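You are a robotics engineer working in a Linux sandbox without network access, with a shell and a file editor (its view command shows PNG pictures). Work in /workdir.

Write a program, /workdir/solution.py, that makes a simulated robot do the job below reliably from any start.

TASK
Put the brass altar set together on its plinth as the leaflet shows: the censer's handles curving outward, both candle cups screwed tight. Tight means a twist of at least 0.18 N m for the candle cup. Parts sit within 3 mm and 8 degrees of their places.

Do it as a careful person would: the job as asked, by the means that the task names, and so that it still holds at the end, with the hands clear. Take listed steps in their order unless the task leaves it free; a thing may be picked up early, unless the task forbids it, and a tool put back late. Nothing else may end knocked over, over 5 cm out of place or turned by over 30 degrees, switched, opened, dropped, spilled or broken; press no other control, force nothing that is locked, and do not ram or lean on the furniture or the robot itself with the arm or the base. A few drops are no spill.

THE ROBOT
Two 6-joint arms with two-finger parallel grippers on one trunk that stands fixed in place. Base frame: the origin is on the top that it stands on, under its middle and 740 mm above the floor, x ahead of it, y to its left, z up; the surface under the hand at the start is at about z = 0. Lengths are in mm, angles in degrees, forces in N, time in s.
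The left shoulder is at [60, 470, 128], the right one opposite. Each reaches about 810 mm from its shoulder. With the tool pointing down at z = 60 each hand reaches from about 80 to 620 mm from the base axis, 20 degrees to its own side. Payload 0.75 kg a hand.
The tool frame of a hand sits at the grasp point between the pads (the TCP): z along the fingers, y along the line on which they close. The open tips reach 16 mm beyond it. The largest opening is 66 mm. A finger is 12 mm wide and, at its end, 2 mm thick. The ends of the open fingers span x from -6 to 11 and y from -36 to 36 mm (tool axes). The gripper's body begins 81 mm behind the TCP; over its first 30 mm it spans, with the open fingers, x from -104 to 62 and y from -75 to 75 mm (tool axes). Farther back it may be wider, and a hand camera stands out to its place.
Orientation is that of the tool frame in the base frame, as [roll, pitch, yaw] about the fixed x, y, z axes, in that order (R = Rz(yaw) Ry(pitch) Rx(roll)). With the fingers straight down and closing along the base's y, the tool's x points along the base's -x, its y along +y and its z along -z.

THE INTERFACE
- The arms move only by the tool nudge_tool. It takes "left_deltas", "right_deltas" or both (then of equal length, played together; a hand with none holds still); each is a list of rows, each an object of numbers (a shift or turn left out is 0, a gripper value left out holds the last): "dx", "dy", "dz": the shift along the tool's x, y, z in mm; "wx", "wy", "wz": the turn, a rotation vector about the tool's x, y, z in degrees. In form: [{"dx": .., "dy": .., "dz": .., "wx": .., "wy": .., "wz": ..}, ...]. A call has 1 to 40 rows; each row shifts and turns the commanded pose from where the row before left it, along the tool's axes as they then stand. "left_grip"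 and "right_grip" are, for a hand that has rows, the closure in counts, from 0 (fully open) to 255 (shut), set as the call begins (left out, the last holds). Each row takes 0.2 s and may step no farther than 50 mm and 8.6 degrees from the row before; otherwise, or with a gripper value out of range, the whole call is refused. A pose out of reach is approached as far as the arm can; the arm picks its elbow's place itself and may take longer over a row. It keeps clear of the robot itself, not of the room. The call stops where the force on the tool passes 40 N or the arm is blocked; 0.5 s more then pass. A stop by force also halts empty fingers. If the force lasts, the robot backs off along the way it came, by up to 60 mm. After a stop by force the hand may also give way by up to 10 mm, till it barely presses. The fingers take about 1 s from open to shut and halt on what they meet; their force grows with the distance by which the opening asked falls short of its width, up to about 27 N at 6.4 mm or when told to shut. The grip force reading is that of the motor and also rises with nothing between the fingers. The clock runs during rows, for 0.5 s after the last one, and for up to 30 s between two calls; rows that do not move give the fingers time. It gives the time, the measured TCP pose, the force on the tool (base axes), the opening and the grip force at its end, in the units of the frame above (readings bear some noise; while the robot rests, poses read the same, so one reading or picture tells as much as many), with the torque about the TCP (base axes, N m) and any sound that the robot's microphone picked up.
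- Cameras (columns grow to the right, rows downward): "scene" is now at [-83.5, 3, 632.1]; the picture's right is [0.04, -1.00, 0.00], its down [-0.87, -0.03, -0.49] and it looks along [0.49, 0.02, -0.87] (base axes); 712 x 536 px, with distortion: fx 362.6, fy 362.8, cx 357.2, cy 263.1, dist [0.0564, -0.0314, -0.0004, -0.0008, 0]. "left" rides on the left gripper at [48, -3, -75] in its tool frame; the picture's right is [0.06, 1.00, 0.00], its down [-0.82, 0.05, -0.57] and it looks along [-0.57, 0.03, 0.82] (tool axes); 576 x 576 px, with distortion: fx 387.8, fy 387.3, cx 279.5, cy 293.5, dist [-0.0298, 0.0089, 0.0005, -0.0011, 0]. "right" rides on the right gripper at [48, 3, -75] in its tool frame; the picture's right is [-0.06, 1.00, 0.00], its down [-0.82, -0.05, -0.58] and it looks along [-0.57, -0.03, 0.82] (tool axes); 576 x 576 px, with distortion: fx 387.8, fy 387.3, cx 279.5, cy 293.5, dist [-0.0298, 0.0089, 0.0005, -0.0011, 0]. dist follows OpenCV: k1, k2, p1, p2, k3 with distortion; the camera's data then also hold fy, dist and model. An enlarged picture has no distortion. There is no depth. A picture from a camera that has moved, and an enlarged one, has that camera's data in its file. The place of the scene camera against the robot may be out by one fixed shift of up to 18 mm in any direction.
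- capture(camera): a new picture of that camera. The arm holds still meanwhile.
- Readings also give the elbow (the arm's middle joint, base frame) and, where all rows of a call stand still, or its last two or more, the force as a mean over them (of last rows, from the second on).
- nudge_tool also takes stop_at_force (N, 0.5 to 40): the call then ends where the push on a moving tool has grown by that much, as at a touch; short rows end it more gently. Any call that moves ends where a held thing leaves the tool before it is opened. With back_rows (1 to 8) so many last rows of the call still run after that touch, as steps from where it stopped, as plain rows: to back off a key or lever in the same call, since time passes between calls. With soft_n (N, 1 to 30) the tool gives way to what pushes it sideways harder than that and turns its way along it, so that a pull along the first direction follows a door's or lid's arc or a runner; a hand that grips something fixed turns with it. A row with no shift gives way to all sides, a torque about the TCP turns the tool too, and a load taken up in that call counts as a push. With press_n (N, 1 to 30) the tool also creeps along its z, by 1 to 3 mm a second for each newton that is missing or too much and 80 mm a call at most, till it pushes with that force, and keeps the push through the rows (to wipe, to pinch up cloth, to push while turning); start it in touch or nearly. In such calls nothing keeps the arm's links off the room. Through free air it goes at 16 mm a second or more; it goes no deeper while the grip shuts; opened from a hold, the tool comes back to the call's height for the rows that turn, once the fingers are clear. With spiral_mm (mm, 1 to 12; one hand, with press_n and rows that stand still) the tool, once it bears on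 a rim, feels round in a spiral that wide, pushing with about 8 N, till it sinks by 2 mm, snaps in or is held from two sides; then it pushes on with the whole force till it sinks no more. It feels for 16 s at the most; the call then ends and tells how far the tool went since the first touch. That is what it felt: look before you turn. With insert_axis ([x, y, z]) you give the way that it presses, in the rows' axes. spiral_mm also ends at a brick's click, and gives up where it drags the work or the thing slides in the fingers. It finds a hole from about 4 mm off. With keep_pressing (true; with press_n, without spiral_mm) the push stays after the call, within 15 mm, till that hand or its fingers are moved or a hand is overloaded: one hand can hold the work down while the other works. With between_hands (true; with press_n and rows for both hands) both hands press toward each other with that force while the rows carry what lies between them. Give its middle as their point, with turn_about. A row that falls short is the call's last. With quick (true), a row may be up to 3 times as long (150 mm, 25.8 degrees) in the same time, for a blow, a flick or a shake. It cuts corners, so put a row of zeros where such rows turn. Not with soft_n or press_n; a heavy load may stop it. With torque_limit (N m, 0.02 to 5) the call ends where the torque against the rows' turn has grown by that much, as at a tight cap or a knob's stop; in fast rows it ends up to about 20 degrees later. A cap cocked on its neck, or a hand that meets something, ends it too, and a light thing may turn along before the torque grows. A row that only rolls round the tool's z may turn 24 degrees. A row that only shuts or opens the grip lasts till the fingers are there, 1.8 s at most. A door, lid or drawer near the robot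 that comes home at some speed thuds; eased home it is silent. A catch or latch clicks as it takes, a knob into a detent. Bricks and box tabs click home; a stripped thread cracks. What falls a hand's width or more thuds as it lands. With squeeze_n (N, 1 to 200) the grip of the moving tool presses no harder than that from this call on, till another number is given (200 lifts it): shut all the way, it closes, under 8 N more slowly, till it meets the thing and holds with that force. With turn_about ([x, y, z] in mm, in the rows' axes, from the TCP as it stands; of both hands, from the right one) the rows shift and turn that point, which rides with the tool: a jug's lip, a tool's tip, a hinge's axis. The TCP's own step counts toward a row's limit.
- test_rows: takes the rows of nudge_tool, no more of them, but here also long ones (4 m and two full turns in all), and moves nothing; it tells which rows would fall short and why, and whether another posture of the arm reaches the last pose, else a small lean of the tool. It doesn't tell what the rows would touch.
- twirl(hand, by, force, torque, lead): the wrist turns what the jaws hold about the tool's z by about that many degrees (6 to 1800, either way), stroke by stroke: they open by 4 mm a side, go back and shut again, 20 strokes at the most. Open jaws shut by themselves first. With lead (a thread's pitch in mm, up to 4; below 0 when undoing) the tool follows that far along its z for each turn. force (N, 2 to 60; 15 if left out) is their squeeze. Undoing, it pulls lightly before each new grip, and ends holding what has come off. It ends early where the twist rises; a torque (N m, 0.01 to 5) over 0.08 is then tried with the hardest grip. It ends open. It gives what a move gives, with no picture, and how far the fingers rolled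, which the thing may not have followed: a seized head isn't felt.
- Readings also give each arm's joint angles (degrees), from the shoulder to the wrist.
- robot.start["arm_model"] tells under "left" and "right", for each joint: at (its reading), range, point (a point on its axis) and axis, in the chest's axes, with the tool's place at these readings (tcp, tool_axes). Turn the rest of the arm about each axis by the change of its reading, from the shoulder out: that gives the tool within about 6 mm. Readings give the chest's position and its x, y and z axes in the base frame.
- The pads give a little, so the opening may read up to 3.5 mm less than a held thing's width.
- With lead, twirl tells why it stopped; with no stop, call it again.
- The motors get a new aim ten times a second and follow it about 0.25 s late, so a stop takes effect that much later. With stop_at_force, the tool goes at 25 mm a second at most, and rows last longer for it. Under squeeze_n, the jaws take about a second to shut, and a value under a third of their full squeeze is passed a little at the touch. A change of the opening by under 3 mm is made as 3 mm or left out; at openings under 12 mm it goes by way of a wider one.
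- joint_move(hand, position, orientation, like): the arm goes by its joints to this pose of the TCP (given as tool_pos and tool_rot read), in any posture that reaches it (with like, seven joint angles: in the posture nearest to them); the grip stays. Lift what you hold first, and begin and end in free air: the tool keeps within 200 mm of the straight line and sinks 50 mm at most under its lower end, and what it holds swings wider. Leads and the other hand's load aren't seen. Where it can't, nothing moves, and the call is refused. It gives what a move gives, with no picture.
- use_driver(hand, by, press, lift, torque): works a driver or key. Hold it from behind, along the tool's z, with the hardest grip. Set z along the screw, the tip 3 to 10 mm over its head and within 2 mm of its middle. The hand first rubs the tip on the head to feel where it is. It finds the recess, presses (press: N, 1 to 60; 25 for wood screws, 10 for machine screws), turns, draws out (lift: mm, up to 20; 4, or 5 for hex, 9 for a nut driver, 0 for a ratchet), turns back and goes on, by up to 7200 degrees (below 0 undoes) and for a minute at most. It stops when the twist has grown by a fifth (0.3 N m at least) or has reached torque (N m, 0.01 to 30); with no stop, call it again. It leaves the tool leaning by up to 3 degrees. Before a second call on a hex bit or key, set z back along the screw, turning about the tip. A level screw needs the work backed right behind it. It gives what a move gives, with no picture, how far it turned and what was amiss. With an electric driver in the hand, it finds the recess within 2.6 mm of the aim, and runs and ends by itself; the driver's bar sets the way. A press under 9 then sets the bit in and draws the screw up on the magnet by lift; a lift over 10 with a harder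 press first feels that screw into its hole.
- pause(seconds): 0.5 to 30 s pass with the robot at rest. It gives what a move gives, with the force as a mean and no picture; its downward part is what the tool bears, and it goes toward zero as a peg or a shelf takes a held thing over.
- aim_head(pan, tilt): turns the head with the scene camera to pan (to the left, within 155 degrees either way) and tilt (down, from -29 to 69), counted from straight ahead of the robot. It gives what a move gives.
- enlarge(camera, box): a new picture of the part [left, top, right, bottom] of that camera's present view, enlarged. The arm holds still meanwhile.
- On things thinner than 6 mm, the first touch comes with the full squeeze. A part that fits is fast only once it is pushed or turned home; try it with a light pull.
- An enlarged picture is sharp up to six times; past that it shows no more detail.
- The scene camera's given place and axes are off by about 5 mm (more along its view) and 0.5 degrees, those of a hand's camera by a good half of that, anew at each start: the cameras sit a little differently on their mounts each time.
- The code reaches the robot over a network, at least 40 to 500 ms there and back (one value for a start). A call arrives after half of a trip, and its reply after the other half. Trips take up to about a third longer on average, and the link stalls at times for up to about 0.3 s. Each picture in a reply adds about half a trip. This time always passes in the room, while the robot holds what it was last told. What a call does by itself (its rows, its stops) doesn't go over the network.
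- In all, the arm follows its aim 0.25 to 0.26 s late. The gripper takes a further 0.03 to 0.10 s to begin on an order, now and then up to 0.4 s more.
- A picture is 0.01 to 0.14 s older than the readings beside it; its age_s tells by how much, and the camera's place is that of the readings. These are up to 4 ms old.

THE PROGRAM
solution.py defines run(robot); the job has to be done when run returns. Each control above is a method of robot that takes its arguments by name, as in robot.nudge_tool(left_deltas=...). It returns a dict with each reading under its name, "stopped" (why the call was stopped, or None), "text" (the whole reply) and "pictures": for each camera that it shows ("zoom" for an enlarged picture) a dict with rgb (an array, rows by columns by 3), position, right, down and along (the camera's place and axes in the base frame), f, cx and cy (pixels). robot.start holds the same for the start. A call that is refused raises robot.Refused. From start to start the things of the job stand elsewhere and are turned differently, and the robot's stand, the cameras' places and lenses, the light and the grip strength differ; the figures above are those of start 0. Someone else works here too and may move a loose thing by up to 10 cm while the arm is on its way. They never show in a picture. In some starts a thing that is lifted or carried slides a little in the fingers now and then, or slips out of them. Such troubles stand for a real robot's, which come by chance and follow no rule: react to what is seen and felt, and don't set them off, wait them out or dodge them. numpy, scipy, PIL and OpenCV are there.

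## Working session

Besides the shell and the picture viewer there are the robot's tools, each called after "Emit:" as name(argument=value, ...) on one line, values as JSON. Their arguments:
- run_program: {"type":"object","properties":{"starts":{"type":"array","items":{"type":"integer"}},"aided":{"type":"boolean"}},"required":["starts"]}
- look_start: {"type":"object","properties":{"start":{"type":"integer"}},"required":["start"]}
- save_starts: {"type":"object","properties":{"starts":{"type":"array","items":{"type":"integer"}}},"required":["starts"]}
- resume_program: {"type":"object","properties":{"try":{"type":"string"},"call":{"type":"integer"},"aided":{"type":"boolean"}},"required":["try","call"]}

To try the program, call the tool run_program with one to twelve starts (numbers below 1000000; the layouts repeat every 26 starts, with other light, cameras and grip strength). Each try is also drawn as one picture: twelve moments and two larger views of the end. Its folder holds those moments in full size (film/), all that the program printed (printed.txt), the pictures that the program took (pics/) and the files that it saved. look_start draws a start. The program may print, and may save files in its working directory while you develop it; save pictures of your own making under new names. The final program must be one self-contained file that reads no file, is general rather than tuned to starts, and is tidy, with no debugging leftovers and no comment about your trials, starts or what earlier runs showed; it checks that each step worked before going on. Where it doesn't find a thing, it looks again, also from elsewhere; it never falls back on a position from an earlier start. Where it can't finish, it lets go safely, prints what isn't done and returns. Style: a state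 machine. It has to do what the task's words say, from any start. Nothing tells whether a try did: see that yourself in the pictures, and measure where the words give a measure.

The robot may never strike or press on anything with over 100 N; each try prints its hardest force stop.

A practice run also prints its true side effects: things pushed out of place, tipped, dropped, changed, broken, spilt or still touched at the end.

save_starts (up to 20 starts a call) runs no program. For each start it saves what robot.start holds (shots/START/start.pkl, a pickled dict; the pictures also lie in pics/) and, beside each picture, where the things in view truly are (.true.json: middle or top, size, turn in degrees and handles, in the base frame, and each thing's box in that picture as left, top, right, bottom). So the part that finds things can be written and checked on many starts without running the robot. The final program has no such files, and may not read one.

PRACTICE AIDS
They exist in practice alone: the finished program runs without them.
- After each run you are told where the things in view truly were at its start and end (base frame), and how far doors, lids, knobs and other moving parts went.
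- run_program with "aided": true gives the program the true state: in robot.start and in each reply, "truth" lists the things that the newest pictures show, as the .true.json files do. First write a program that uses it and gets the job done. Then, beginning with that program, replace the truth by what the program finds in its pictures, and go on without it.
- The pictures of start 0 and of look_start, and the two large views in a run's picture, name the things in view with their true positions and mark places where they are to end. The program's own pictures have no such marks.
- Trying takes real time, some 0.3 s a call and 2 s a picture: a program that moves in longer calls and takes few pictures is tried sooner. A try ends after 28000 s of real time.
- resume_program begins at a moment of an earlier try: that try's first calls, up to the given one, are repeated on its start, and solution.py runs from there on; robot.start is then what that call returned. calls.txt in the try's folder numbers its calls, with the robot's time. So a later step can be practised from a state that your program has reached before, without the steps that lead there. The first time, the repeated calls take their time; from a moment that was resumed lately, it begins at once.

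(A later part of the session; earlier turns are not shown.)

```bash
cd /workdir && cat src/g_machine.py
```

```text
from f_planner import *


# ---------------------------------------------------------------- the job

HELD_SIGMA = np.array([2.5, 0.5, 2.5, 1.5, 4.0, 3.0])
RELEASED_SIGMA = np.array([1.0, 1.0, 2.0, 1.5, 1.5, 2.0])
UNWATCHED_SIGMA = (2.0, 2.0, 0.0, 0.0, 0.0, 3.0)
# The twist, in N m, by which a tight cup resists more than one that still runs on its thread.
TIGHT = 0.185
PATIENCE = 30
HEAD_AHEAD = (8, 58)
HEAD_TURNS = [(45, 58), (-40, 58), (0, 69), (0, 42)]
TABLE_PATCHES = [(430, 200), (430, -120), (200, 180), (200, -150), (520, 20), (380, 430), (380, -400)]


class Assembly:
    """The state machine: each state is a method that returns the next one."""

    def __init__(self, robot):
        self.robot, self.world = robot, World(robot)
        self.arm = self.part = self.place = self.stroke = None
        self.moves, self.shunned, self.twists, self.tight = [], [], [], set()
        self.stops = [(arm, *stop) for arm in self.world.arms for stop in ((430, 5, 0), (370, 10, 50), (330, 0, -50))]
        self.progress = self.tries = self.searches = self.attempts = 0
        self.just_surveyed = False

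    def run(self):
        state = self.begin
        while state:
            state = self.step(state)

    def step(self, state):
        """Runs a state; whatever goes wrong in it leads to recovery, while patience lasts."""
        try:
            return state()
        except Exception as trouble:
            print(f"Trouble in '{state.__name__}': {trouble}")
            self.tries += 1
            return self.recover if self.tries < PATIENCE + 12 else self.report

    # ------------------------------------------------------------ moving

    def other(self, arm):
        return self.world.arms[arm is self.world.arms[0]]

    def travel(self, arm, goal):
        room = Room(self.world, arm)
        ways = [room.way(arm.pose, goal)]
        if ways[0] is None:
            ways = [room.way(arm.pose, home_of(arm)), room.way(home_of(arm), goal)]
        if None in ways:
            raise Trouble(f"no clear way for the {arm.side} arm")
        legs = [arm.sweep(leg, 30) for corners in ways for leg in zip(corners, corners[1:])]
        arm.follow(np.vstack(legs), still=2)

    def park(self, *arms):
        for arm in sorted(arms, key=lambda arm: arm.load is not None):
            if gap(arm.pose, home_of(arm))[0] > 60:
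                self.travel(arm, home_of(arm))

    def point_camera(self, arm, target, distance, lean=0, roll=0):
        """Takes the hand to where its camera sees a point a little above the fingers."""
        goals = []
        for more in (0, 10, 20, 35):
            T = spin("z", heading(target - arm.shoulder[:3, 3])) @ spin("y", 180 - lean - more) @ spin("z", roll)
            goals.append(pose(p=target - apply(T @ arm.camera.T, distance * unit((0, -0.15, 1)))) @ T)
        self.park(self.other(arm))
        self.travel(arm, min(goals, key=lambda T: strain(arm.solve(T))))

    def lower(self, tool_at, depth):
        """Lowers the held part until it gets no further; tool_at gives the tool's pose for a height of the part."""
        arm, stalls = self.arm, 0
        height = (arm.pose - tool_at(0))[2, 3]
        while stalls < 2 and height > 0.8:
            step = 10 if 12 < height < depth - 8 and not stalls else 4
            arm.glide(tool_at(max(height - step, -0.5 - stalls)), 2.5, free=False)
            last, height = height, (arm.pose - tool_at(0))[2, 3]
            stalls = stalls + 1 if last - height < 0.5 else 0

    # ------------------------------------------------------------ holding

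    def shut_on(self, arm, width):
        arm.grip(0)
        if not (arm.pinching and -4.5 < arm.opening - width < 2):
            raise Trouble(f"the fingers have not closed on the {self.part.kind.name}")

    def hold(self, arm):
        self.arm, arm.load = arm, self.part
        self.world.attach(self.part, arm.tool, self.part.world, HELD_SIGMA, arm.pose @ pose(p=PINCH))

    def allow_slide(self, scale):
        self.world.belief.loosen(self.part, HELD_SIGMA * scale, self.arm.pose @ pose(p=PINCH))

    def find_in_hand(self):
        """Finds the held part in the hand's picture, also where it has slid or swung between the pads."""
        part, held, view = self.part, self.part.T, self.arm.camera.view()
        for scale, angle in [(1, 0)] + [(2.5, angle) for angle in (0, 20, -20, 45, -45, 70, -70)] * self.arm.pinching:
            part.T = pose(p=PINCH) @ spin("y", angle) @ pose(p=-PINCH) @ held
            self.world.belief.reset(part, HELD_SIGMA * scale, self.arm.pose @ pose(p=PINCH))
            if part in self.world.look([view], [part]):
                return
        part.T = held
        raise Trouble(f"the {part.kind.name} is not seen in the hand")

    def tool_for(self, wanted):
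        """The tool pose that gives the held part a pose."""
        return nearest_copy(self.part.kind, wanted, self.part.world) @ inverse(self.part.T)

    def tool_over(self, height):
        """The tool pose that holds the part at a height over its seat, a little aside if the middle keeps failing."""
        aside = 0.55 * np.sqrt(max(self.attempts - 1, 0)) * np.exp(2.4j * self.attempts)
        return self.tool_for(self.world.seat(self.place) @ shift(aside.real, aside.imag, height))

    def tool_on_cup(self, turn, press=0.0):
        return pose(p=apply(self.part.world, CUP.pinches[0].point) - UP * press) @ spin("z", turn) @ self.stroke.grasp

    def look_at_seat(self):
        """Looks from three sides at the part near its place, and tells how far it is from its seat."""
        world, part = self.world, self.part
        world.rattle()
        point = part.world[:3, 3] + UP * min(part.mesh.middle[2], 20) / 2
        radius = max(part.mesh.radius + 15, 60)
        views = [self.arm.camera.view()] + [c.closeup(point, radius) for c in (world.eye, self.other(self.arm).camera)]
        watched = dict.fromkeys([part, world.plinth, *world.seated.values()])
        seen = world.look(views, watched)
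        if part not in seen:
            world.belief.loosen(part, RELEASED_SIGMA * 2.5)
            seen = world.look(views, watched)
        for thing in (part, world.bearer(self.place)):
            if thing not in seen:
                raise Trouble(f"the {thing.kind.name} is not where it should be")
        return world.offset(self.place, part)

    def undone(self):
        """The places that are empty, and those whose cups are not tight."""
        seated = self.world.seated
        return [name for name, place in PLACES.items()
                if name not in seated or place.kind is CUP and seated[name] not in self.tight]

    # ------------------------------------------------------------ states: getting to know the table

    def begin(self):
        for arm in self.world.arms:
            arm.follow(arm.sweep([arm.joints, *arm.line(arm.pose, home_of(arm), 100)], 30), still=2)
            self.world.locate_camera(arm)
        return self.survey

    def survey(self):
        """Brings what is known of the table up to date, with both arms out of the way."""
        world = self.world
        self.park(*world.arms)
        self.robot.aim_head(pan=HEAD_AHEAD[0], tilt=HEAD_AHEAD[1])
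        view = world.overview()
        if world.plinth:
            world.follow_plinth(view)
        world.drop_vanished(view)
        world.survey(view)
        self.just_surveyed = True
        return self.calibrate if self.stops and world.plinth else self.choose

    def calibrate(self):
        """Looks at the table from several postures, which shows the errors of the arms and the cameras."""
        world = self.world
        arm, *stop = self.stops.pop(0)
        self.point_camera(arm, world.plinth.middle + (0, np.sign(arm.shoulder[1, 3]) * 60, 0), *stop)
        world.look([arm.camera.view()], [world.plinth] + world.all_of(BLOCK) + world.loose())
        if self.stops:
            return self.calibrate
        for leaflet in world.all_of(LEAFLET):
            world.forget(leaflet)
        return self.survey

    def search(self):
        """Looks for what is missing from one more place: first with the head, then with the hands."""
        world = self.world
        for part in [part for part in world.loose() if part.quality < 0.8 and not self.searches]:
            world.forget(part)
        turn = self.searches % (len(HEAD_TURNS) + len(TABLE_PATCHES))
        self.searches += 1
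        if turn < len(HEAD_TURNS):
            self.park(*world.arms)
            self.robot.aim_head(pan=HEAD_TURNS[turn][0], tilt=HEAD_TURNS[turn][1])
            world.survey(world.overview())
        else:
            x, y = TABLE_PATCHES[turn - len(HEAD_TURNS)]
            arm = world.arms[y < 0]
            self.point_camera(arm, np.array([x, y, 0]), 400)
            world.survey(arm.camera.view())
            world.survey(world.overview())
        return self.survey

    def choose(self):
        """Plans the next step of the leaflet."""
        world, undone = self.world, self.undone()
        if len(PLACES) - len(undone) > self.progress:
            self.progress, self.tries, self.searches, self.shunned = len(PLACES) - len(undone), 0, 0, []
        self.tries += 1
        if any(arm.load for arm in world.arms):
            return self.decide
        if not undone:
            return self.inspect
        if self.tries > PATIENCE:
            return self.finish
        kind = PLACES[undone[0]].kind
        self.place = next((name for name in undone if name in world.seated), None)
        if self.place and kind is CUP:
            return self.reach_for_cup
        if not world.plinth or not world.loose(kind):
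            return self.search
        in_the_way = [part for part in world.loose(kind) if overlap(part, world.plinth)]
        for parts in filter(None, (in_the_way, world.loose(kind))):
            self.moves = Route(world, parts, world.open_places(kind), self.shunned).moves
            if self.moves:
                return self.reach
        for part in world.loose(kind):
            world.forget(part)
        return self.search

    # ------------------------------------------------------------ states: taking a part

    def reach(self):
        """Brings the open hand before the part, and makes sure that all is still as planned."""
        world, move = self.world, self.moves[0]
        self.arm, self.part = arm, part = move.arm, move.subject
        grasp, doubt = inverse(part.world) @ move.tool_pose, world.belief.doubt(part, arm.camera)
        self.park(self.other(arm))
        self.travel(arm, arm.backed(move.tool_pose, standoff(part.mesh, grasp) + 40 * (doubt > 4)))
        arm.grip(opening_for(move.width))
        just_surveyed, self.just_surveyed = self.just_surveyed, False
        if not just_surveyed and world.drop_vanished(world.overview()):
            return self.survey
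        world.belief.loosen(part, UNWATCHED_SIGMA, pose(p=part.middle))
        if part not in world.look([arm.camera.view(), world.eye.closeup(part.middle, part.mesh.radius + 30)], [part]):
            world.forget(part)
            return self.survey
        distance, angle = gap(part.world @ grasp, move.tool_pose)
        self.moves[0] = move._replace(part_pose=part.world, tool_pose=part.world @ grasp)
        return self.grasp if distance < 4 and angle < 6 and doubt <= 4 or self.tries > PATIENCE / 2 else self.choose

    def grasp(self):
        arm, part, move = self.arm, self.part, self.moves[0]
        arm.glide(arm.backed(move.tool_pose, standoff(part.mesh, inverse(part.world) @ move.tool_pose) - FINGERTIP), 6)
        arm.glide(move.tool_pose, 5)
        arm.settle(move.tool_pose, tolerance=0.8, tries=3)
        self.shut_on(arm, move.width)
        self.hold(arm)
        arm.glide(shift(z=max(25, self.world.engaged(part) + 8)) @ arm.pose, 6)
        self.find_in_hand()
        return self.decide

    def decide(self):
        """Plans on from the way in which the part is really held."""
        world, part = self.world, self.part
        places = world.open_places(part.kind) if self.tries < PATIENCE else []
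        self.moves = places and Route(world, [part], places, self.shunned).moves or [way_to_let_go(world, self.arm)]
        if self.moves[0] is None:
            self.moves = []
            raise Trouble(f"there is no way to go on with the {part.kind.name}")
        return {SEAT: self.carry, SET_DOWN: self.set_down, OFFER: self.hand_over}[self.moves[0].action]

    def set_down(self):
        world, arm, part, move = self.world, self.arm, self.part, self.moves[0]
        self.park(self.other(arm))
        self.travel(arm, shift(z=25) @ move.tool_pose)
        with suppress(Trouble):
            self.find_in_hand()
        rest = nearest_copy(part.kind, move.part_pose, part.world)
        goal = self.tool_for(rest)
        fingers, hand = height_of_hand(goal, opening_for(move.width))
        self.lower(lambda height: shift(z=height + max(0, 1 - fingers, 6 - hand)) @ goal, 8)
        arm.grip(opening_for(move.width))
        arm.load = None
        world.attach(part, None, rest, np.add(ON_THE_TABLE, UNWATCHED_SIGMA), pose(p=part.middle))
        arm.glide(arm.backed(arm.pose, standoff(part.mesh, inverse(rest) @ arm.pose)), 6)
        if part in world.look([arm.camera.view()], [part]):
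            return self.choose
        world.forget(part)
        return self.survey

    def hand_over(self):
        world, part, (offer, receive) = self.world, self.part, self.moves[:2]
        giver, taker = offer.arm, receive.arm
        grasp = inverse(offer.tool_pose @ part.T) @ receive.tool_pose
        self.park(taker)
        self.travel(giver, offer.tool_pose)
        self.find_in_hand()
        taker.grip(opening_for(receive.width))
        self.travel(taker, taker.backed(part.world @ grasp, 50))
        self.allow_slide(0.2)
        if part not in world.look([taker.camera.view(), giver.camera.view()], [part]):
            raise Trouble(f"the {part.kind.name} is not where it is offered")
        taker.glide(part.world @ grasp, 5)
        taker.settle(part.world @ grasp, tolerance=0.7, tries=4)
        self.shut_on(taker, receive.width)
        giver.load = None
        self.hold(taker)
        giver.grip(opening_for(offer.width))
        giver.glide(giver.backed(giver.pose, 50), 6)
        self.park(giver)
        self.find_in_hand()
        return self.decide

    # ------------------------------------------------------------ states: seating a part

    def carry(self):
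        move = self.moves[0]
        self.place, self.attempts = move.subject, 0
        self.park(self.other(self.arm))
        self.travel(self.arm, shift(z=PLACES[self.place].depth + HOVER) @ move.tool_pose)
        self.allow_slide(1)
        return self.align

    def align(self):
        """Brings the part just over its seat, until one more look no longer changes what is known."""
        depth = PLACES[self.place].depth
        for _ in range(5):
            self.allow_slide(0.2)
            before = self.world.offset(self.place, self.part)
            after = self.look_at_seat()
            distance, angle = gap(self.tool_over(0), self.moves[0].tool_pose)
            if distance > 12 or angle > 12:
                return self.choose
            near = after[2] < depth + 9 and np.abs(after - before).max() < 1.5
            self.arm.settle(self.tool_over(depth + (3.5 if near else 6)), self.part.T[:3, 3], 0.4 if near else 1.0)
            if near:
                return self.insert
        raise Trouble(f"the {self.part.kind.name} does not keep still")

    def insert(self):
        depth = PLACES[self.place].depth
        self.lower(self.tool_over, depth)
        self.allow_slide(0.4)
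        height = self.look_at_seat()[2]
        self.attempts += 1
        if height < min(depth - 3.5, 2.5) or height < depth - 4 and self.attempts > 2:
            return self.release
        if self.attempts > 12:
            raise Trouble(f"the {self.part.kind.name} does not go in")
        if height < depth - 4:
            self.arm.glide(self.tool_over(height + 1.5), free=False)
            return self.insert
        self.arm.glide(shift(z=max(depth + 5 - height, 3)) @ self.arm.pose, free=False)
        return self.align

    def release(self):
        """Lets go, draws back and checks that the part has stayed in its seat."""
        world, arm, part, name = self.world, self.arm, self.part, self.place
        arm.grip(opening_for(self.moves[0].width))
        arm.load, self.moves = None, []
        world.attach(part, None, nearest_copy(part.kind, world.seat(name), part.world), RELEASED_SIGMA)
        arm.glide(arm.backed(arm.pose, standoff(part.mesh, inverse(part.world) @ arm.pose)), 6)
        self.look_at_seat()
        if world.sits(name, part):
            world.take_in(name, part)
        return self.choose

    # ------------------------------------------------------------ states: screwing a cup tight

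    def reach_for_cup(self):
        self.part, self.moves, self.twists, self.attempts = self.world.seated[self.place], [], [], 0
        self.stroke = best_stroke(self.world, self.part)
        if self.stroke is None:
            raise Trouble("neither hand can turn the cup")
        self.arm = arm = self.stroke.arm
        self.park(self.other(arm))
        self.travel(arm, arm.backed(self.tool_on_cup(self.stroke.first), 45))
        arm.grip(opening_for(CUP.pinches[0].width))
        self.look_at_seat()
        arm.glide(self.tool_on_cup(self.stroke.first), 5)
        return self.screw

    def screw(self):
        """One stroke: grips the cup, turns it step by step while feeling the twist, and lets go."""
        arm, cup, stroke, width = self.arm, self.part, self.stroke, CUP.pinches[0].width
        self.world.belief.loosen(cup, RELEASED_SIGMA * 0.3)
        self.look_at_seat()
        arm.settle(self.tool_on_cup(stroke.first), tolerance=0.7, tries=3)
        self.shut_on(arm, width)
        turn, gripped, rise, felt = stroke.first, arm.opening, TIGHT / 2, []
        while turn > stroke.last and arm.opening > gripped - 0.7 and (rise < TIGHT or len(felt) < 2):
            turn -= 3 if rise > TIGHT / 4 else 9
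            arm.follow(arm.solve(self.tool_on_cup(turn, 0.8)[None]))
            felt.append(arm.twist)
            running = np.clip(np.median(self.twists + felt), 0.02, 0.09)
            rise = np.mean(felt[-3:]) - running
        self.twists += felt
        arm.grip(opening_for(width))
        if rise >= TIGHT and len(felt) >= 2:
            return self.leave_cup
        self.attempts += 1
        if len(self.twists) > 600 or self.attempts > 70:
            raise Trouble("the cup does not get tight")
        arm.follow(arm.solve(np.array([self.tool_on_cup(back) for back in np.r_[turn:stroke.first:7, stroke.first]])))
        return self.screw

    def leave_cup(self):
        """A cup that resists and has sunk by the length of its thread is tight."""
        self.arm.glide(self.arm.backed(self.arm.pose, 45), 6)
        self.world.belief.loosen(self.part, RELEASED_SIGMA * 0.5)
        if self.look_at_seat()[2] > -THREAD / 2:
            raise Trouble("the cup resists before it is down")
        self.tight.add(self.part)
        return self.choose

    # ------------------------------------------------------------ states: trouble and the end

    def recover(self):
        """Frees the hands from whatever they were at, and finds out what they still hold."""
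        world = self.world
        self.shunned += self.moves[:1]
        self.moves = []
        for arm in world.arms:
            if arm.load and not arm.pinching:
                world.forget(arm.load)
                arm.load = None
            if arm.pinching and not arm.load:
                arm.grip(opening_for(arm.opening))
            if not arm.load and Room(world, arm).in_transit(arm.pose) < 15:
                with suppress(Trouble):
                    arm.glide(arm.backed(arm.pose, 50), 6)
        if self.arm and self.arm.load:
            with suppress(Trouble):
                self.arm.glide(shift(z=world.engaged(self.part) + 12) @ self.arm.pose, free=False)
                self.find_in_hand()
        elif self.part in world.loose():
            world.forget(self.part)
        return self.survey

    def inspect(self):
        """Checks the whole set once more from where the hands are clear of it."""
        world = self.world
        self.park(*world.arms)
        world.rattle()
        views = [camera.closeup(world.plinth.middle + UP * 70, 200) for camera in (world.eye, *(a.camera for a in world.arms))]
        seen = world.look(views, [world.plinth, *world.seated.values()])
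        for name, part in world.seated.items():
            if part not in seen or not world.sits(name, part):
                print(f"Not borne out by the last look: {name}")
        return self.report

    def finish(self):
        self.park(*self.world.arms)
        return self.report

    def report(self):
        print("Not done: " + ", ".join(self.undone()) if self.undone() else "The altar set is together.")
        return None


def run(robot):
    Assembly(robot).run()
```

```bash
cd /workdir && cat src/f_planner.py
```

```text
from e_world import *


# ---------------------------------------------------------------- room to move

HAND_CORNERS = HAND.vertices
FINGER_CORNERS = np.vstack([mesh.vertices for mesh in (FINGER_ENDS[0], FINGER_ROOTS[0])])


def height_of_hand(poses, opening):
    """How high the fingers and the gripper's body are above the table at tool poses."""
    up, fingers = poses[..., 2, :], FINGER_CORNERS + (0, opening / 2, 0)
    return [(up[..., :3] @ corners.T).min(-1) + up[..., 3]
            for corners in (np.vstack([fingers, fingers * (1, -1, 1)]), HAND_CORNERS)]


def home_of(arm):
    """Where an idle hand waits: out of the way, with its camera on the middle of the table."""
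    y = arm.shoulder[1, 3]
    return shift(300, y, 280) @ spin("z", -78 * np.sign(y)) @ spin("y", 168)


class Room:
    """Tells how much room an arm has among everything else."""

    def __init__(self, world, arm, ignoring=(), adding=()):
        self.arm = arm
        ignoring = [arm.load, *arm.bodies[1:], *ignoring]
        points = np.vstack([apply(body.world, body.mesh.cloud) for body in (*world.bodies, *adding) if body not in ignoring])
        self.points = points[points[:, 2] > 1.5]
        self.tree = KDTree(self.points, balanced_tree=False)

    def near(self, T, middle, radius):
        found = self.tree.query_ball_point(apply(T, middle), radius, return_sorted=False)
        return apply(inverse(T), self.points[found])

    def at(self, T, closed, opened):
        """The room, up to 30 mm, of the fingers between two openings and of the rest of the arm."""
        fingers, hand = height_of_hand(T, opened)
        fingers = min(fingers, finger_distances(self.near(T, (0, 0, -30), 100), closed, opened).min(initial=30))
        hand = min(hand, hand_distances(self.near(T, (-20, 0, -125), 135)).min(initial=30))
        forearm = apply(self.arm.linkage.poses(self.arm.solve(T))[1], np.linspace((0, 0, 0), (0, 0, FOREARM + 20), 9))
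        return fingers, min(hand, self.tree.query(forearm, distance_upper_bound=90)[0].min() - 50)

    def in_transit(self, T):
        """The least room of the fingers as they are, the arm and what it holds."""
        fingers, hand = self.at(T, self.arm.opening, self.arm.opening)
        room, load = min(fingers, hand - 5), self.arm.load
        if load:
            points = apply(T @ load.T, load.mesh.sparse)
            room = min(room, points[:, 2].min(), self.tree.query(points, distance_upper_bound=32)[0].min() - 2)
        return room

    def penalty(self, poses, width):
        """The cost of how near the hand comes to things at the poses, as it opens or closes on the width."""
        fingers, hand = np.min([self.at(T, width, opening_for(width)) for T in poses], axis=0)
        return np.inf if fingers < 0.8 or hand < 7 else max(0, 1.5 - fingers / 4) ** 2 + max(0, 2 - hand / 12) ** 2

    def raised(self, T, height):
        """Readings for the pose lifted to a height, drawn in or pushed out as far as the arm needs."""
        T = shift(z=max(height - T[2, 3], 0)) @ T
        outward = unit((T[:3, 3] - self.arm.shoulder[:3, 3]) * (1, 1, 0))
        options = self.arm.solve(pose(p=np.outer([0, -20, 20, -40, 40, -70, -110], outward)) @ T)
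        return options[np.argmax(np.isfinite(strain(options)))]

    def way(self, start, goal, margin=22.0):
        """The readings at the corners of the lowest clear way between two tool poses, or None."""
        ends = self.arm.solve(np.array([start, goal]))
        rooms = [self.in_transit(T) - 1.5 for T in (start, goal)]
        low, high = sorted((start[2, 3], goal[2, 3]))
        for height in [low, *(high + rise for rise in (0, 30, 60, 100, 150, 210))]:
            corners = [ends[0], *(self.raised(T, height) for T in (start, goal) if T[2, 3] < height - 1), ends[1]]
            if np.isinf(strain(np.array(corners[1:-1] or [JOINT_LIMITS.mean(0)]))).any():
                continue
            poses = self.arm.linkage.poses(self.arm.sweep(corners, 12, ease=False))[2]
            needed = np.minimum(margin, np.minimum(*(room + 0.25 * gap(poses, T)[0] for room, T in zip(rooms, (start, goal)))))
            order = np.argsort(np.arange(len(poses)) % 5, kind="stable")
            if all(self.in_transit(poses[k]) >= needed[k] for k in order):
                return corners
        return None


# ---------------------------------------------------------------- choosing grasps

TAKE, SEAT, SET_DOWN, OFFER, RECEIVE = "take", "seat", "set down", "offer", "receive"
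HOVER = 12.0
# A handle is light enough to be turned into line by pads that close on it askew.
SKEWS = [pose(p=PINCH - 2 * UP) @ from_twist((0, 0, 0, 13 * x, 0, 13 * z)) @ pose(p=-PINCH)
         for x, z in itertools.product((-1, 0, 1), repeat=2) if x or z]
Move = namedtuple("Move", "action arm subject part_pose tool_pose width")
Stroke = namedtuple("Stroke", "arm grasp first last")


def standoff(mesh, grasp):
    """How far the open hand stays back from a grasp so as to be clear of the part and see it."""
    return float(np.clip(FINGERTIP + 14 - apply(inverse(grasp), mesh.vertices)[:, 2].min(), 45, 95))


def free_spots(world, part, count=10):
    """Places on the table, between the arms, that leave room for a part and a hand."""
    bodies = [body for body in world.things + [CAMERA_POLE] if body is not part]
    tree = KDTree(np.vstack([apply(body.world, body.mesh.cloud)[:, :2] for body in bodies]))
    grid = np.mgrid[100:480:15, -330:331:15].reshape(2, -1).T.astype(float)
    room = tree.query(grid)[0] - np.linalg.norm(part.mesh.high[:2])
    merit = np.where(room > 28, np.minimum(room, 70) - np.abs(grid[:, 1]) / 8 - np.abs(grid[:, 0] - 230) / 10, -np.inf)
    spots = []
    while len(spots) < count and np.isfinite(merit.max()):
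        spots.append(grid[merit.argmax()])
        merit[np.linalg.norm(grid - spots[-1], axis=1) < 90] = -np.inf
    return np.reshape(spots, (-1, 2))


def way_to_let_go(world, arm):
    """A move that sets the held part down as it hangs, or None."""
    room, part, moves = Room(world, arm), arm.load, []
    for spot, yaw in itertools.product(free_spots(world, part), range(0, 360, 30)):
        T = spin("z", yaw) @ arm.pose
        fingers, hand = height_of_hand(T, opening_for(arm.opening))
        lowest = min(apply(T @ part.T, part.mesh.vertices)[:, 2].min(), fingers - 2, hand - 9)
        T = shift(*spot - apply(T @ part.T, part.mesh.middle)[:2], -lowest) @ T
        cost = strain(arm.solve(np.array([T, shift(z=25) @ T]))).max() + room.penalty([T], arm.opening)
        moves.append((cost, Move(SET_DOWN, arm, None, T @ part.T, T, arm.opening)))
    cost, move = min(moves, key=lambda pair: pair[0], default=(np.inf, None))
    return move if np.isfinite(cost) else None


def best_stroke(world, cup):
    """The arm, the grasp and the range of clockwise turns that do best for screwing a cup on, or None."""
    point, width = CUP.pinches[0].point, CUP.pinches[0].width
    grasps = [pose(p=np.negative(point)) @ T for T in CUP.grasps.poses if T[2, 2] < -0.6 and T[1, 1] > 0]
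    turns, best, best_merit = np.arange(720, 0, -10), None, 0
    for arm, other in itertools.permutations(world.arms):
        room = Room(world, arm, [cup] + other.bodies[1:])
        for grasp in grasps:
            tools = pose(p=apply(cup.world, point)) @ spin("z", turns[:36]) @ grasp
            rooms = (room.at(T, width, opening_for(width)) if cost < 1.3 else (0, 0)
                     for T, cost in zip(tools, strain(arm.solve(tools))))
            free = [fingers > 6 and hand > 14 for fingers, hand in rooms] * 2
            for clear, run in itertools.groupby(zip(free, turns), key=lambda pair: pair[0]):
                run = [turn for _, turn in run][:25]
                merit = clear * (run[0] - run[-1]) * grasp[2, 2] ** 2
                if merit > best_merit and run[0] - run[-1] >= 30:
                    best, best_merit = Stroke(arm, grasp, run[0], run[-1]), merit
    return best


class Route:
    """The cheapest chain of moves that brings one of some parts to one of some places, or else to a free spot.

    It is a shortest path in a graph whose nodes are holds and resting poses. An edge's cost is at first
    hopeful; the room that the hand has is only measured for the edges of the best chain so far."""

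    GOAL, START = 0, 1

    def __init__(self, world, parts, places, shunned=(), foreseen=()):
        self.world, self.parts, self.kind, self.shunned, self.foreseen = world, parts, parts[0].kind, shunned, foreseen
        self.grasps, self.nodes, self.batches, self.rooms = self.kind.grasps, 2, [], {}
        holder = next((arm for arm in world.arms if arm.load is parts[0]), None)
        if holder:
            held = inverse(parts[0].T)
            like = self.nearest_grasp(held)
            self.grasps = Grasps(*(np.r_[known, [new]] for known, new in zip(self.grasps, (
                self.turn @ held, self.grasps.widths[like], 0))))
        every = np.arange(len(self.grasps.poses))
        self.holds = {arm: self.new_nodes(len(every)) for arm in world.arms}
        if holder:
            self.holds[holder][-1] = self.START
        for arm, holds in self.holds.items():
            for part in [] if holder else parts:
                self.link(TAKE, arm, part, part.world @ self.kind.copies[:, None], every, self.START, holds)
            for name in places:
                self.link(SEAT, arm, name, world.seat(name) @ self.kind.copies[:, None], every, holds, self.GOAL)
        self.cost, self.moves = self.search()
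        if self.cost > 4:
            self.link_regrasps(every, final=not places)
            if places:
                self.link_handovers(like if holder else None)
            if self.kind is HANDLE and not holder:
                self.link_skews(every)
            self.cost, self.moves = self.search()

    def nearest_grasp(self, held):
        """The listed grasp most like the one that the hand has; the part's symmetry may turn it."""
        distance, angle = gap(self.kind.copies[:, None] @ held, self.grasps.poses)
        turn, like = np.unravel_index(np.argmin(distance + angle), angle.shape)
        self.turn = self.kind.copies[turn]
        return like

    def new_nodes(self, count):
        self.nodes += count
        return np.arange(self.nodes - count, self.nodes)

    def link(self, action, arm, subject, part_poses, grasps, sources, targets, extra=0.0):
        """Adds an edge for each pose of the part and grasp that the arm can reach; tells which those are."""
        tools = part_poses @ self.grasps.poses[grasps]
        shape = tools.shape[:-2]
        chosen = tools[..., 2, 2] < (0.35 if action in (OFFER, RECEIVE) else -0.3)
        if action in (TAKE, RECEIVE):
            chosen &= grasps < len(self.kind.grasps.poses)
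        tools, part_poses = tools[chosen], np.broadcast_to(part_poses, shape + (4, 4))[chosen]
        grasps, sources, targets, extra = (np.broadcast_to(v, shape)[chosen] for v in (grasps, sources, targets, extra))
        rise = PLACES[subject].depth + HOVER if action == SEAT else 25
        costs = np.max([strain(arm.solve(T)) for T in (tools, tools @ shift(z=-50), shift(z=rise) @ tools)], axis=0)
        lean = angle_between(tools[:, :3, 2], -UP)
        costs = costs + 0.3 + extra + (lean / (120 if action in (OFFER, RECEIVE) else 45)) ** 2
        costs += (action in (TAKE, RECEIVE)) * self.grasps.costs[grasps]
        fingers, hand = height_of_hand(tools, opening_for(self.grasps.widths.max()))
        costs[(fingers < -5) | (hand < 7)] = np.inf
        for shunned in self.shunned:
            if shunned.action == action and shunned.arm is arm:
                distance, angle = gap(tools, shunned.tool_pose)
                costs += 2.0 * ((distance < 25) & (angle < 25))
        kept = np.isfinite(costs)
        self.batches.append(dict(action=action, arm=arm, subject=subject, part_poses=part_poses[kept],
                                 grasps=grasps[kept], sources=sources[kept], targets=targets[kept],
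                                 costs=costs[kept], judged=set()))
        chosen[chosen] = kept
        return chosen

    def link_skews(self, every):
        """Edges that take a part a little askew; their pose of the part is the one that it gets in the hand."""
        poses = self.grasps.poses
        for (arm, holds), part, skew in itertools.product(self.holds.items(), self.parts, SKEWS):
            self.link(TAKE, arm, part, part.world @ poses @ skew @ inverse(poses), every, self.START, holds, 1.5)

    def link_regrasps(self, every, final):
        """Edges that set the part down on the table and, unless that is final, take it again."""
        rests = np.array([spin("z", yaw) @ rest for rest in self.kind.steady
                          for yaw in range(0, 360 // len(self.kind.copies) if rest[2, 2] > 0.99 else 360, 30)])
        spots = free_spots(self.world, self.parts[0])
        poses = (shift(spots[:, :1], spots[:, 1:]) @ rests).reshape(-1, 1, 1, 4, 4) @ self.kind.copies[:, None]
        level = np.abs((poses @ self.grasps.poses)[..., 2, 1]) < 0.2
        station, turn, grasps = np.nonzero(level)
        nodes, poses = self.new_nodes(len(poses))[station], poses[station, turn, 0]
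        for arm, holds in self.holds.items():
            self.link(SET_DOWN, arm, None, poses, grasps, holds[grasps], self.GOAL if final else nodes, 2.0)
            self.link(TAKE, arm, None, poses, grasps, nodes, holds[grasps])

    def link_handovers(self, like):
        """Edges that pass the part from hand to hand."""
        if self.kind.handovers is None:
            return
        gives, takes, turns, costs = self.kind.handovers
        if like is not None:
            pairs = np.r_[np.arange(len(gives)), np.flatnonzero(gives == like)]
            gives = np.r_[gives, np.full(len(pairs) - len(gives), len(self.grasps.poses) - 1)]
            takes, turns, costs = takes[pairs], turns[pairs], costs[pairs]
        poses = np.array([pose(p=point) @ spin("z", yaw) @ spin("x", tilt) @ spin("y", nod)
                          for point in ((190, 0, 170), (200, 0, 240)) for yaw in range(0, 360, 30)
                          for tilt in (-60, -30, 0, 30, 60) for nod in (-45, 0, 45)])
        offers, pair_offer = np.unique(gives, return_inverse=True)
        for giver, taker in itertools.permutations(self.world.arms):
            nodes = self.new_nodes(len(poses) * len(offers)).reshape(len(poses), -1)
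            possible = self.link(OFFER, giver, None, poses[:, None], offers, self.holds[giver][offers], nodes, 2.5)
            station, pair = np.nonzero(possible[:, pair_offer])
            self.link(RECEIVE, taker, None, poses[station] @ turns[pair], takes[pair],
                      nodes[station, pair_offer[pair]], self.holds[taker][takes[pair]], costs[pair])

    def move(self, batch, k):
        T, grasp = batch["part_poses"][k], batch["grasps"][k]
        return Move(batch["action"], batch["arm"], batch["subject"], T, T @ self.grasps.poses[grasp], self.grasps.widths[grasp])

    def penalty(self, move):
        """What the nearness of other things adds to a move's cost."""
        moved = move.subject if move.action == TAKE and move.subject else self.parts[0] if len(self.parts) == 1 else None
        if (move.arm, moved) not in self.rooms:
            others = [body for arm in self.world.arms if arm is not move.arm for body in arm.bodies[1:]]
            self.rooms[move.arm, moved] = Room(self.world, move.arm, [moved] + others, self.foreseen)
        poses = [move.tool_pose @ shift(z=-back) for back in (0, 20, 45)]
        if move.action == SEAT:
            poses.append(shift(z=PLACES[move.subject].depth / 2 + HOVER) @ move.tool_pose)
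        return self.rooms[move.arm, moved].penalty(poses, move.width)

    def search(self):
        """The cost and the moves of the best chain whose edges have all been judged."""
        if not self.batches:
            return np.inf, []
        sources, targets, costs = (np.concatenate([b[key] for b in self.batches]) for key in ("sources", "targets", "costs"))
        firsts = np.cumsum([0] + [len(batch["costs"]) for batch in self.batches])
        order = np.argsort(sources, kind="stable")
        nodes, starts = np.unique(sources[order], return_index=True)
        leaving = dict(zip(nodes, np.split(order, starts[1:])))
        for _ in range(1500 if len(order) else 0):
            to_go = np.full(self.nodes, np.inf)
            to_go[self.GOAL] = 0
            ranked_costs, ranked_targets = costs[order], targets[order]
            for _ in range(6):
                to_go[nodes] = np.minimum.reduceat(ranked_costs + to_go[ranked_targets], starts)
            if np.isinf(to_go[self.START]):
                break
            chain, node = [], self.START
            while node != self.GOAL:
                edge = leaving[node][np.argmin(costs[leaving[node]] + to_go[targets[leaving[node]]])]
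                number = np.searchsorted(firsts, edge, side="right") - 1
                chain.append((edge, self.batches[number], edge - firsts[number]))
                node = targets[edge]
            hopeful = [(edge, batch, k) for edge, batch, k in chain if k not in batch["judged"]]
            for edge, batch, k in hopeful:
                batch["judged"].add(k)
                costs[edge] = batch["costs"][k] = costs[edge] + self.penalty(self.move(batch, k))
            if sum(costs[edge] for edge, _, _ in chain) < to_go[self.START] + 0.15:
                return to_go[self.START], [self.move(batch, k) for _, batch, k in chain]
        return np.inf, []


def rescue(world):
    """The moves that bring to a free spot a part which the growing set would hem in, if there is one."""
    seats = {None: world.plinth.world}
    for name, place in PLACES.items():
        seats[name] = seats[place.bearer] @ place.seat
    for part in world.loose():
        if np.all(np.abs(apply(inverse(world.plinth.world), part.middle)) < PLINTH.mesh.high + 110):
            foreseen = [Body(place.kind.mesh, seats[name]) for name, place in PLACES.items()
                        if PARTS.index(place.kind) <= PARTS.index(part.kind)]
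            now, later = Route(world, [part], []), Route(world, [part], [], foreseen=foreseen)
            if later.cost > max(now.cost + 1.5, 6):
                return now.moves
    return []
```

```bash
cd /workdir && cat src/e_world.py
```

```text
from d_arm import *


# ---------------------------------------------------------------- what is where

CAMERA_POLE = Body(Mesh("black", skin([lathe([(r, z)], 12)[0] + (x, 0, 0) for r, x, z in (
    (60, 0, 0), (60, 0, 20), (38, -9, 21), (38, -200, 450))]), spacing=15), np.eye(4))
PLINTH_TOP = 26.0
ON_THE_TABLE = (0.0, 0.0, 0.15, 0.25, 0.25, 0.0)
PERCHED = (0.0, 0.0, 8.0, 10.0, 10.0, 0.0)
SHOVED_SIGMA = (35.0, 35.0, 0.0, 0.0, 0.0, 6.0)
NUDGED_SIGMA = (0.4, 0.4, 0.0, 0.0, 0.0, 0.1)
RATTLE_SIGMA = (0.25, 0.25, 0.1, 0.2, 0.2, 0.4)
PICTURE_SIGMA = (0.1, 0.1, 0.1, 0.04, 0.04, 0.04)
Guess = namedtuple("Guess", "score kind pose")


class Thing(Body):
    """A thing that pictures have shown; quality tells how well it matched them."""

    def __init__(self, kind, T):
        super().__init__(kind.mesh, T)
        self.kind, self.quality = kind, 0.0


def overlap(a, b):
    """Whether two bodies come close as seen from above."""
    if np.linalg.norm((a.middle - b.middle)[:2]) > a.mesh.radius + b.mesh.radius:
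        return False
    first, second = (apply(body.world, body.mesh.cloud)[:, :2] for body in (a, b))
    return KDTree(second).query(first[::5])[0].min() < 3


def nearest_copy(kind, wanted, present):
    """The pose that looks like the wanted one and takes the least turn from the present one."""
    if kind.round:
        return pose(swing(present[:3, 2], wanted[:3, 2]) @ present[:3, :3], wanted[:3, 3])
    copies = wanted @ kind.copies
    return copies[np.argmin(gap(copies, present)[1])]


class World:
    """The arms, the things on the table, and the looking that keeps track of them."""

    def __init__(self, robot):
        self.robot, self.belief = robot, Belief()
        self.arms = [Arm(robot, side, self.belief) for side in ("left", "right")]
        stand = Frame(np.eye(4))
        self.head = Frame(np.eye(4), stand)
        self.eye = Camera(robot, "scene", np.eye(4), self.head)
        self.belief.reset(stand, (8, 8, 8, 0.05, 0.05, 0.05))
        self.belief.reset(self.eye, (4, 4, 6, 0.5, 0.5, 0.5))
        self.things, self.seated = [], {}

    @property
    def bodies(self):
        return self.things + [body for arm in self.arms for body in arm.bodies] + [CAMERA_POLE]

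    @property
    def plinth(self):
        return next(iter(self.all_of(PLINTH)), None)

    def all_of(self, kind):
        return [thing for thing in self.things if thing.kind is kind]

    def loose(self, kind=None):
        return [thing for thing in self.things if thing.parent is None and thing.kind in ([kind] if kind else PARTS)]

    def add(self, kind, T):
        """Adds a thing that lies on the table or, where it overlaps another, perhaps on that."""
        thing = Thing(kind, T)
        perched = kind in PARTS and any(overlap(thing, other) for other in self.things if other.kind is not LEAFLET)
        self.things.append(thing)
        self.belief.reset(thing, np.add(PERCHED if perched else ON_THE_TABLE, (15, 15, 0, 0, 0, 6)), pose(p=thing.middle))
        return thing

    def forget(self, thing):
        """Drops a thing, and all that it bears, from what is known."""
        for other in [other for other in self.things if thing in other.chain()]:
            self.things.remove(other)
            self.belief.forget(other)
        self.seated = {name: part for name, part in self.seated.items() if part in self.things}

    def attach(self, thing, parent, T, sigma, axes=None):
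        """Puts a thing at a pose in the world, from where it moves with the parent."""
        thing.parent, thing.T = parent, inverse(parent.world) @ T if parent else T
        self.belief.reset(thing, sigma, axes)

    def bearer(self, name):
        return self.seated[PLACES[name].bearer] if PLACES[name].bearer else self.plinth

    def seat(self, name):
        return self.bearer(name).world @ PLACES[name].seat

    def open_places(self, kind):
        """The empty places for a kind of part whose bearers are there."""
        return [name for name, place in PLACES.items() if place.kind is kind and name not in self.seated
                and self.plinth and place.bearer in (None, *self.seated)]

    def offset(self, name, part):
        """The shift and the turn of a part from a seat."""
        return to_twist(inverse(nearest_copy(part.kind, self.seat(name), part.world)) @ part.world)

    def sits(self, name, part):
        """Whether a part is properly in a seat."""
        offset = self.offset(name, part)
        height = offset[2] + np.clip(-offset[2], 0, THREAD * (part.kind is CUP))
        return np.hypot(*offset[:2]) < 2.5 and abs(height) < 2 and np.linalg.norm(offset[3:]) < 6.5

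    def engaged(self, part):
        """How far a part has to rise to be free of the seat that it may be in."""
        offsets = {name: self.offset(name, part) for name in self.open_places(part.kind)}
        return max([0] + [PLACES[name].depth - offset[2] for name, offset in offsets.items() if np.hypot(*offset[:2]) < 12])

    def take_in(self, name, part):
        self.attach(part, self.bearer(name), part.world, np.multiply(RATTLE_SIGMA, 2))
        self.seated[name] = part

    def rattle(self):
        """Allows for the little that the plinth and what is on it may have moved."""
        for thing in [self.plinth, *self.seated.values()]:
            self.belief.loosen(thing, RATTLE_SIGMA if thing.parent else NUDGED_SIGMA)

    # ------------------------------------------------------------ pictures

    def overview(self):
        picture = self.robot.capture(camera="scene")["pictures"]["scene"]
        self.head.T = camera_pose(picture)
        return View(picture, self.eye)

    def look(self, views, watched, reach=None):
        """Corrects the belief from the views, and tells which of the watched bodies they bear out."""
        for view in views:
            view.frame = Frame(np.eye(4), view.frame)
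            self.belief.reset(view.frame, PICTURE_SIGMA)
        saved, shares = self.belief.save(), {}
        sightings = [(view, body) for body in watched for view in views if view.shows(body)]
        while sightings:
            fit = Fit(self.belief, sightings, self.bodies, reach)
            shares = {body: fit.agreement(body) for _, body in sightings}
            shares = {body: share for body, (share, count) in shares.items() if count >= 10}
            worst = min(shares, key=shares.get, default=None)
            if worst is None or shares[worst] > 0.5:
                break
            self.belief.restore(saved)
            sightings, shares = [(view, body) for view, body in sightings if body is not worst], {}
        for view in views:
            self.belief.forget(view.frame)
        return list(shares)

    def locate_camera(self, arm):
        """Finds how a hand's camera sits on its mount from where it sees the dark fingers at two openings."""
        shifts = np.mgrid[-12:13:1.5, -12:13:1.5, -15:16:1.5].reshape(3, -1).T
        views, scores = {}, np.zeros(len(shifts))
        for opening in (20.4, FULL_OPENING):
            arm.grip(opening)
            view = views[opening] = arm.camera.view()
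            for finger in arm.fingers[:2]:
                points, normals, outline = edge_samples(view, finger, arm.fingers)
                pixels = view.pixels(apply(inverse(arm.camera.world) @ finger.world, points[outline]) - shifts[:, None])
                inside, outside = (view.sample(pixels + side * normals[outline]).max(2) + 12 for side in (-5, 5))
                scores += np.tanh(np.log(outside / inside) / 0.3).sum(1)
        arm.camera.move(np.r_[shifts[scores.argmax()], 0, 0, 0])
        for opening, view in views.items():
            arm.place_fingers(opening)
            self.look([view], arm.fingers[:2], 7)

    # ------------------------------------------------------------ finding things

    def survey(self, view):
        """Identifies what is new in a view."""
        if not self.all_of(LEAFLET):
            self.find_leaflet(view)
        for kind in (PLINTH, BLOCK):
            for blob in [] if self.all_of(kind) else self.evidence(view, kind.mesh.material).blobs(600)[:2]:
                if self.identify(view, blob, [kind]):
                    break
        tried = []
        for _ in range(30):
            blobs = [blob for blob in self.evidence(view, "brass").blobs(150)
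                     if not any(np.abs(blob.mean(0) - pixel).max() < 2 for pixel in tried)]
            if not blobs or all(len(self.all_of(kind)) >= kind.count for kind in PARTS):
                break
            tried.append(blobs[0].mean(0))
            part = self.identify(view, blobs[0], PARTS)
            for name in self.open_places(part.kind) if part else []:
                if self.sits(name, part):
                    self.take_in(name, part)

    def drop_vanished(self, view):
        """Forgets the loose things that a view no longer shows where they were, and tells which."""
        vanished = [thing for thing in self.loose() + self.all_of(BLOCK) if self.support(view, thing) < 0.4]
        for thing in vanished:
            self.forget(thing)
        return vanished

    def follow_plinth(self, view):
        """Makes sure of the plinth's place, in case it has been moved."""
        for sigma in (NUDGED_SIGMA, SHOVED_SIGMA):
            self.belief.loosen(self.plinth, sigma)
            if self.plinth in self.look([view], [self.plinth, *self.seated.values()]):
                return
        self.forget(self.plinth)

    def evidence(self, view, material, zoom=1.0):
        """What the view shows of a material, apart from the known bodies."""
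        hiding = [body for body in self.bodies if body.mesh.material in (material, "black", "brass", "paper")]
        evidence = Evidence(view, material, hiding, min(1.0, zoom))
        if material != "brass":
            evidence.tone[Evidence(view, "brass", [], evidence.zoom).tone > 0.45] = 0
        return evidence

    def support(self, view, thing):
        """How much of a thing's colour the view shows where the thing should be visible."""
        points = apply(thing.world, thing.mesh.sparse)
        pixels = view.project(points)
        pixels = pixels[view.holds(pixels)]
        index = view.cast(self.bodies, pixels)[0]
        columns, rows = np.round(pixels[index == self.bodies.index(thing)]).astype(int).T
        tones = cv2.dilate(view.tones[thing.mesh.material], np.ones((3, 3)))[rows, columns]
        tones = tones[(tones > 0) | (view.tones["grey"][rows, columns] < 0)]
        return tones.mean() if len(tones) > 0.3 * len(points) else 1.0

    def find_leaflet(self, view):
        """The leaflet stands facing the robot. It is as pale as the wall, so it is found by the edges of its lower part."""
        half, front = LEAFLET.mesh.high[:2]
        lower = np.linspace((-half, front - 3, 5), (half, front - 3, 5), 15)
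        side = np.linspace((half, front - 3, 5), (half, front - 28, 44), 6)
        edges = np.vstack([lower, side, side * (-1, 1, 1)])
        inward = np.repeat([(0, -6, 9), (-9, 0, 0), (9, 0, 0)], (15, 6, 6), axis=0)
        x, y, yaw = np.mgrid[440:780:8, -200:340:8, 82:99:4].reshape(3, -1)
        poses, tone = shift(x, y) @ spin("z", yaw), self.evidence(view, "paper").tone
        inside, outside = (cv2.remap(tone, view.project(points @ poses[:, :3, :3].transpose(0, 2, 1) + poses[:, None, :3, 3])
                                     .astype(np.float32), None, cv2.INTER_LINEAR) for points in (edges + inward, edges - inward))
        scores = np.mean(inside - outside, axis=1)
        if scores.max() > 0.5:
            view = copy.copy(view)
            view.frame = Frame(view.frame.world)
            Fit(self.belief, [(view, self.add(LEAFLET, poses[scores.argmax()]))], self.bodies, 7)

    def identify(self, view, blob, kinds):
        """Finds the kind and pose that best explain a patch of colour, and adds that thing."""
        points = view.on_level(blob, 20)
        extent = np.linalg.norm(points - points.mean(0), axis=1).max()
        close = view.camera.closeup(points.mean(0), extent + 50)
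        best = None
        for rests in ("steady", "fallen"):
            guesses = self.guesses(close, view, blob, kinds, rests)
            for guess in map(partial(self.refine, close), guesses):
                best = guess if best is None or guess.score > best.score else best
            if best and best.score > 0.85:
                break
        if best is None or best.score < 0.55:
            return None
        thing = self.add(best.kind, best.pose)
        thing.quality = best.score
        Fit(self.belief, [(close, thing)], self.bodies, 4)
        if len(self.all_of(best.kind)) > best.kind.count:
            self.forget(min(self.loose(best.kind), key=lambda part: part.quality))
        return thing if thing in self.things else None

    def guesses(self, close, view, blob, kinds, rests):
        """The likeliest few ways in which things of the given kinds can lie to give that silhouette."""
        points = view.on_level(blob, 20)
        scale = close.scale(points.mean(0))
        extent = np.linalg.norm(points - points.mean(0), axis=1).max()
        evidence = self.evidence(close, kinds[0].mesh.material, min(1.0, 45 / extent) / scale)
        over_plinth = self.plinth and np.all(np.abs(
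            apply(inverse(self.plinth.world), view.on_level(blob.mean(0), PLINTH_TOP + 10))) < PLINTH.mesh.high + 15)
        found = []
        for kind in kinds:
            found += [Guess(evidence.match(kind.mesh, T, 3 * scale)[0], kind, T) for T in map(self.seat, self.open_places(kind))]
            for rest, floor in itertools.product(getattr(kind, rests), (0, PLINTH_TOP) if over_plinth else (0,)):
                rest = shift(z=floor) @ rest
                height = apply(rest, kind.mesh.middle)[2]
                x, y, _ = view.on_level(blob.mean(0), height)
                pixel, tried = close.project((x, y, height)), []
                for yaw in range(0, 360 // len(kind.copies) if abs(rest[2, 2]) > 0.99 else 360, 15 if kind.round else 10):
                    T = shift(x, y) @ spin("z", yaw) @ rest
                    score, offset = evidence.match(kind.mesh, T, (18 + 0.7 * abs(extent - kind.mesh.radius)) * scale)
                    tried.append(Guess(score, kind, pose(p=close.on_level(pixel + offset, height) - (x, y, height)) @ T))
                scores = np.array([guess.score for guess in tried])
                peaks = (scores >= np.roll(scores, 1)) & (scores >= np.roll(scores, -1))
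                found += itertools.compress(tried, peaks)
        found.sort(key=lambda guess: -guess.score)
        return [guess for guess in found[:4] if guess.score > max(0.5, found[0].score - 0.35)]

    def refine(self, view, guess):
        """Fits a guess to the edges in a view and scores it from 0 to 1, leaving the belief as it was."""
        saved = self.belief.save()
        scale = view.scale(guess.pose[:3, 3])
        evidence = self.evidence(view, guess.kind.mesh.material, 1.5 / scale)
        thing = self.add(guess.kind, guess.pose)
        fit = Fit(self.belief, [(view, thing)], self.bodies, max(7, (3 + 0.06 * thing.mesh.radius) * scale))
        score = 0.5 * fit.agreement()[0] + 0.25 * evidence.match(thing.mesh, thing.world, 0)[0]
        refined = Guess(score, guess.kind, thing.world)
        self.things.remove(thing)
        self.belief.restore(saved)
        return refined
```

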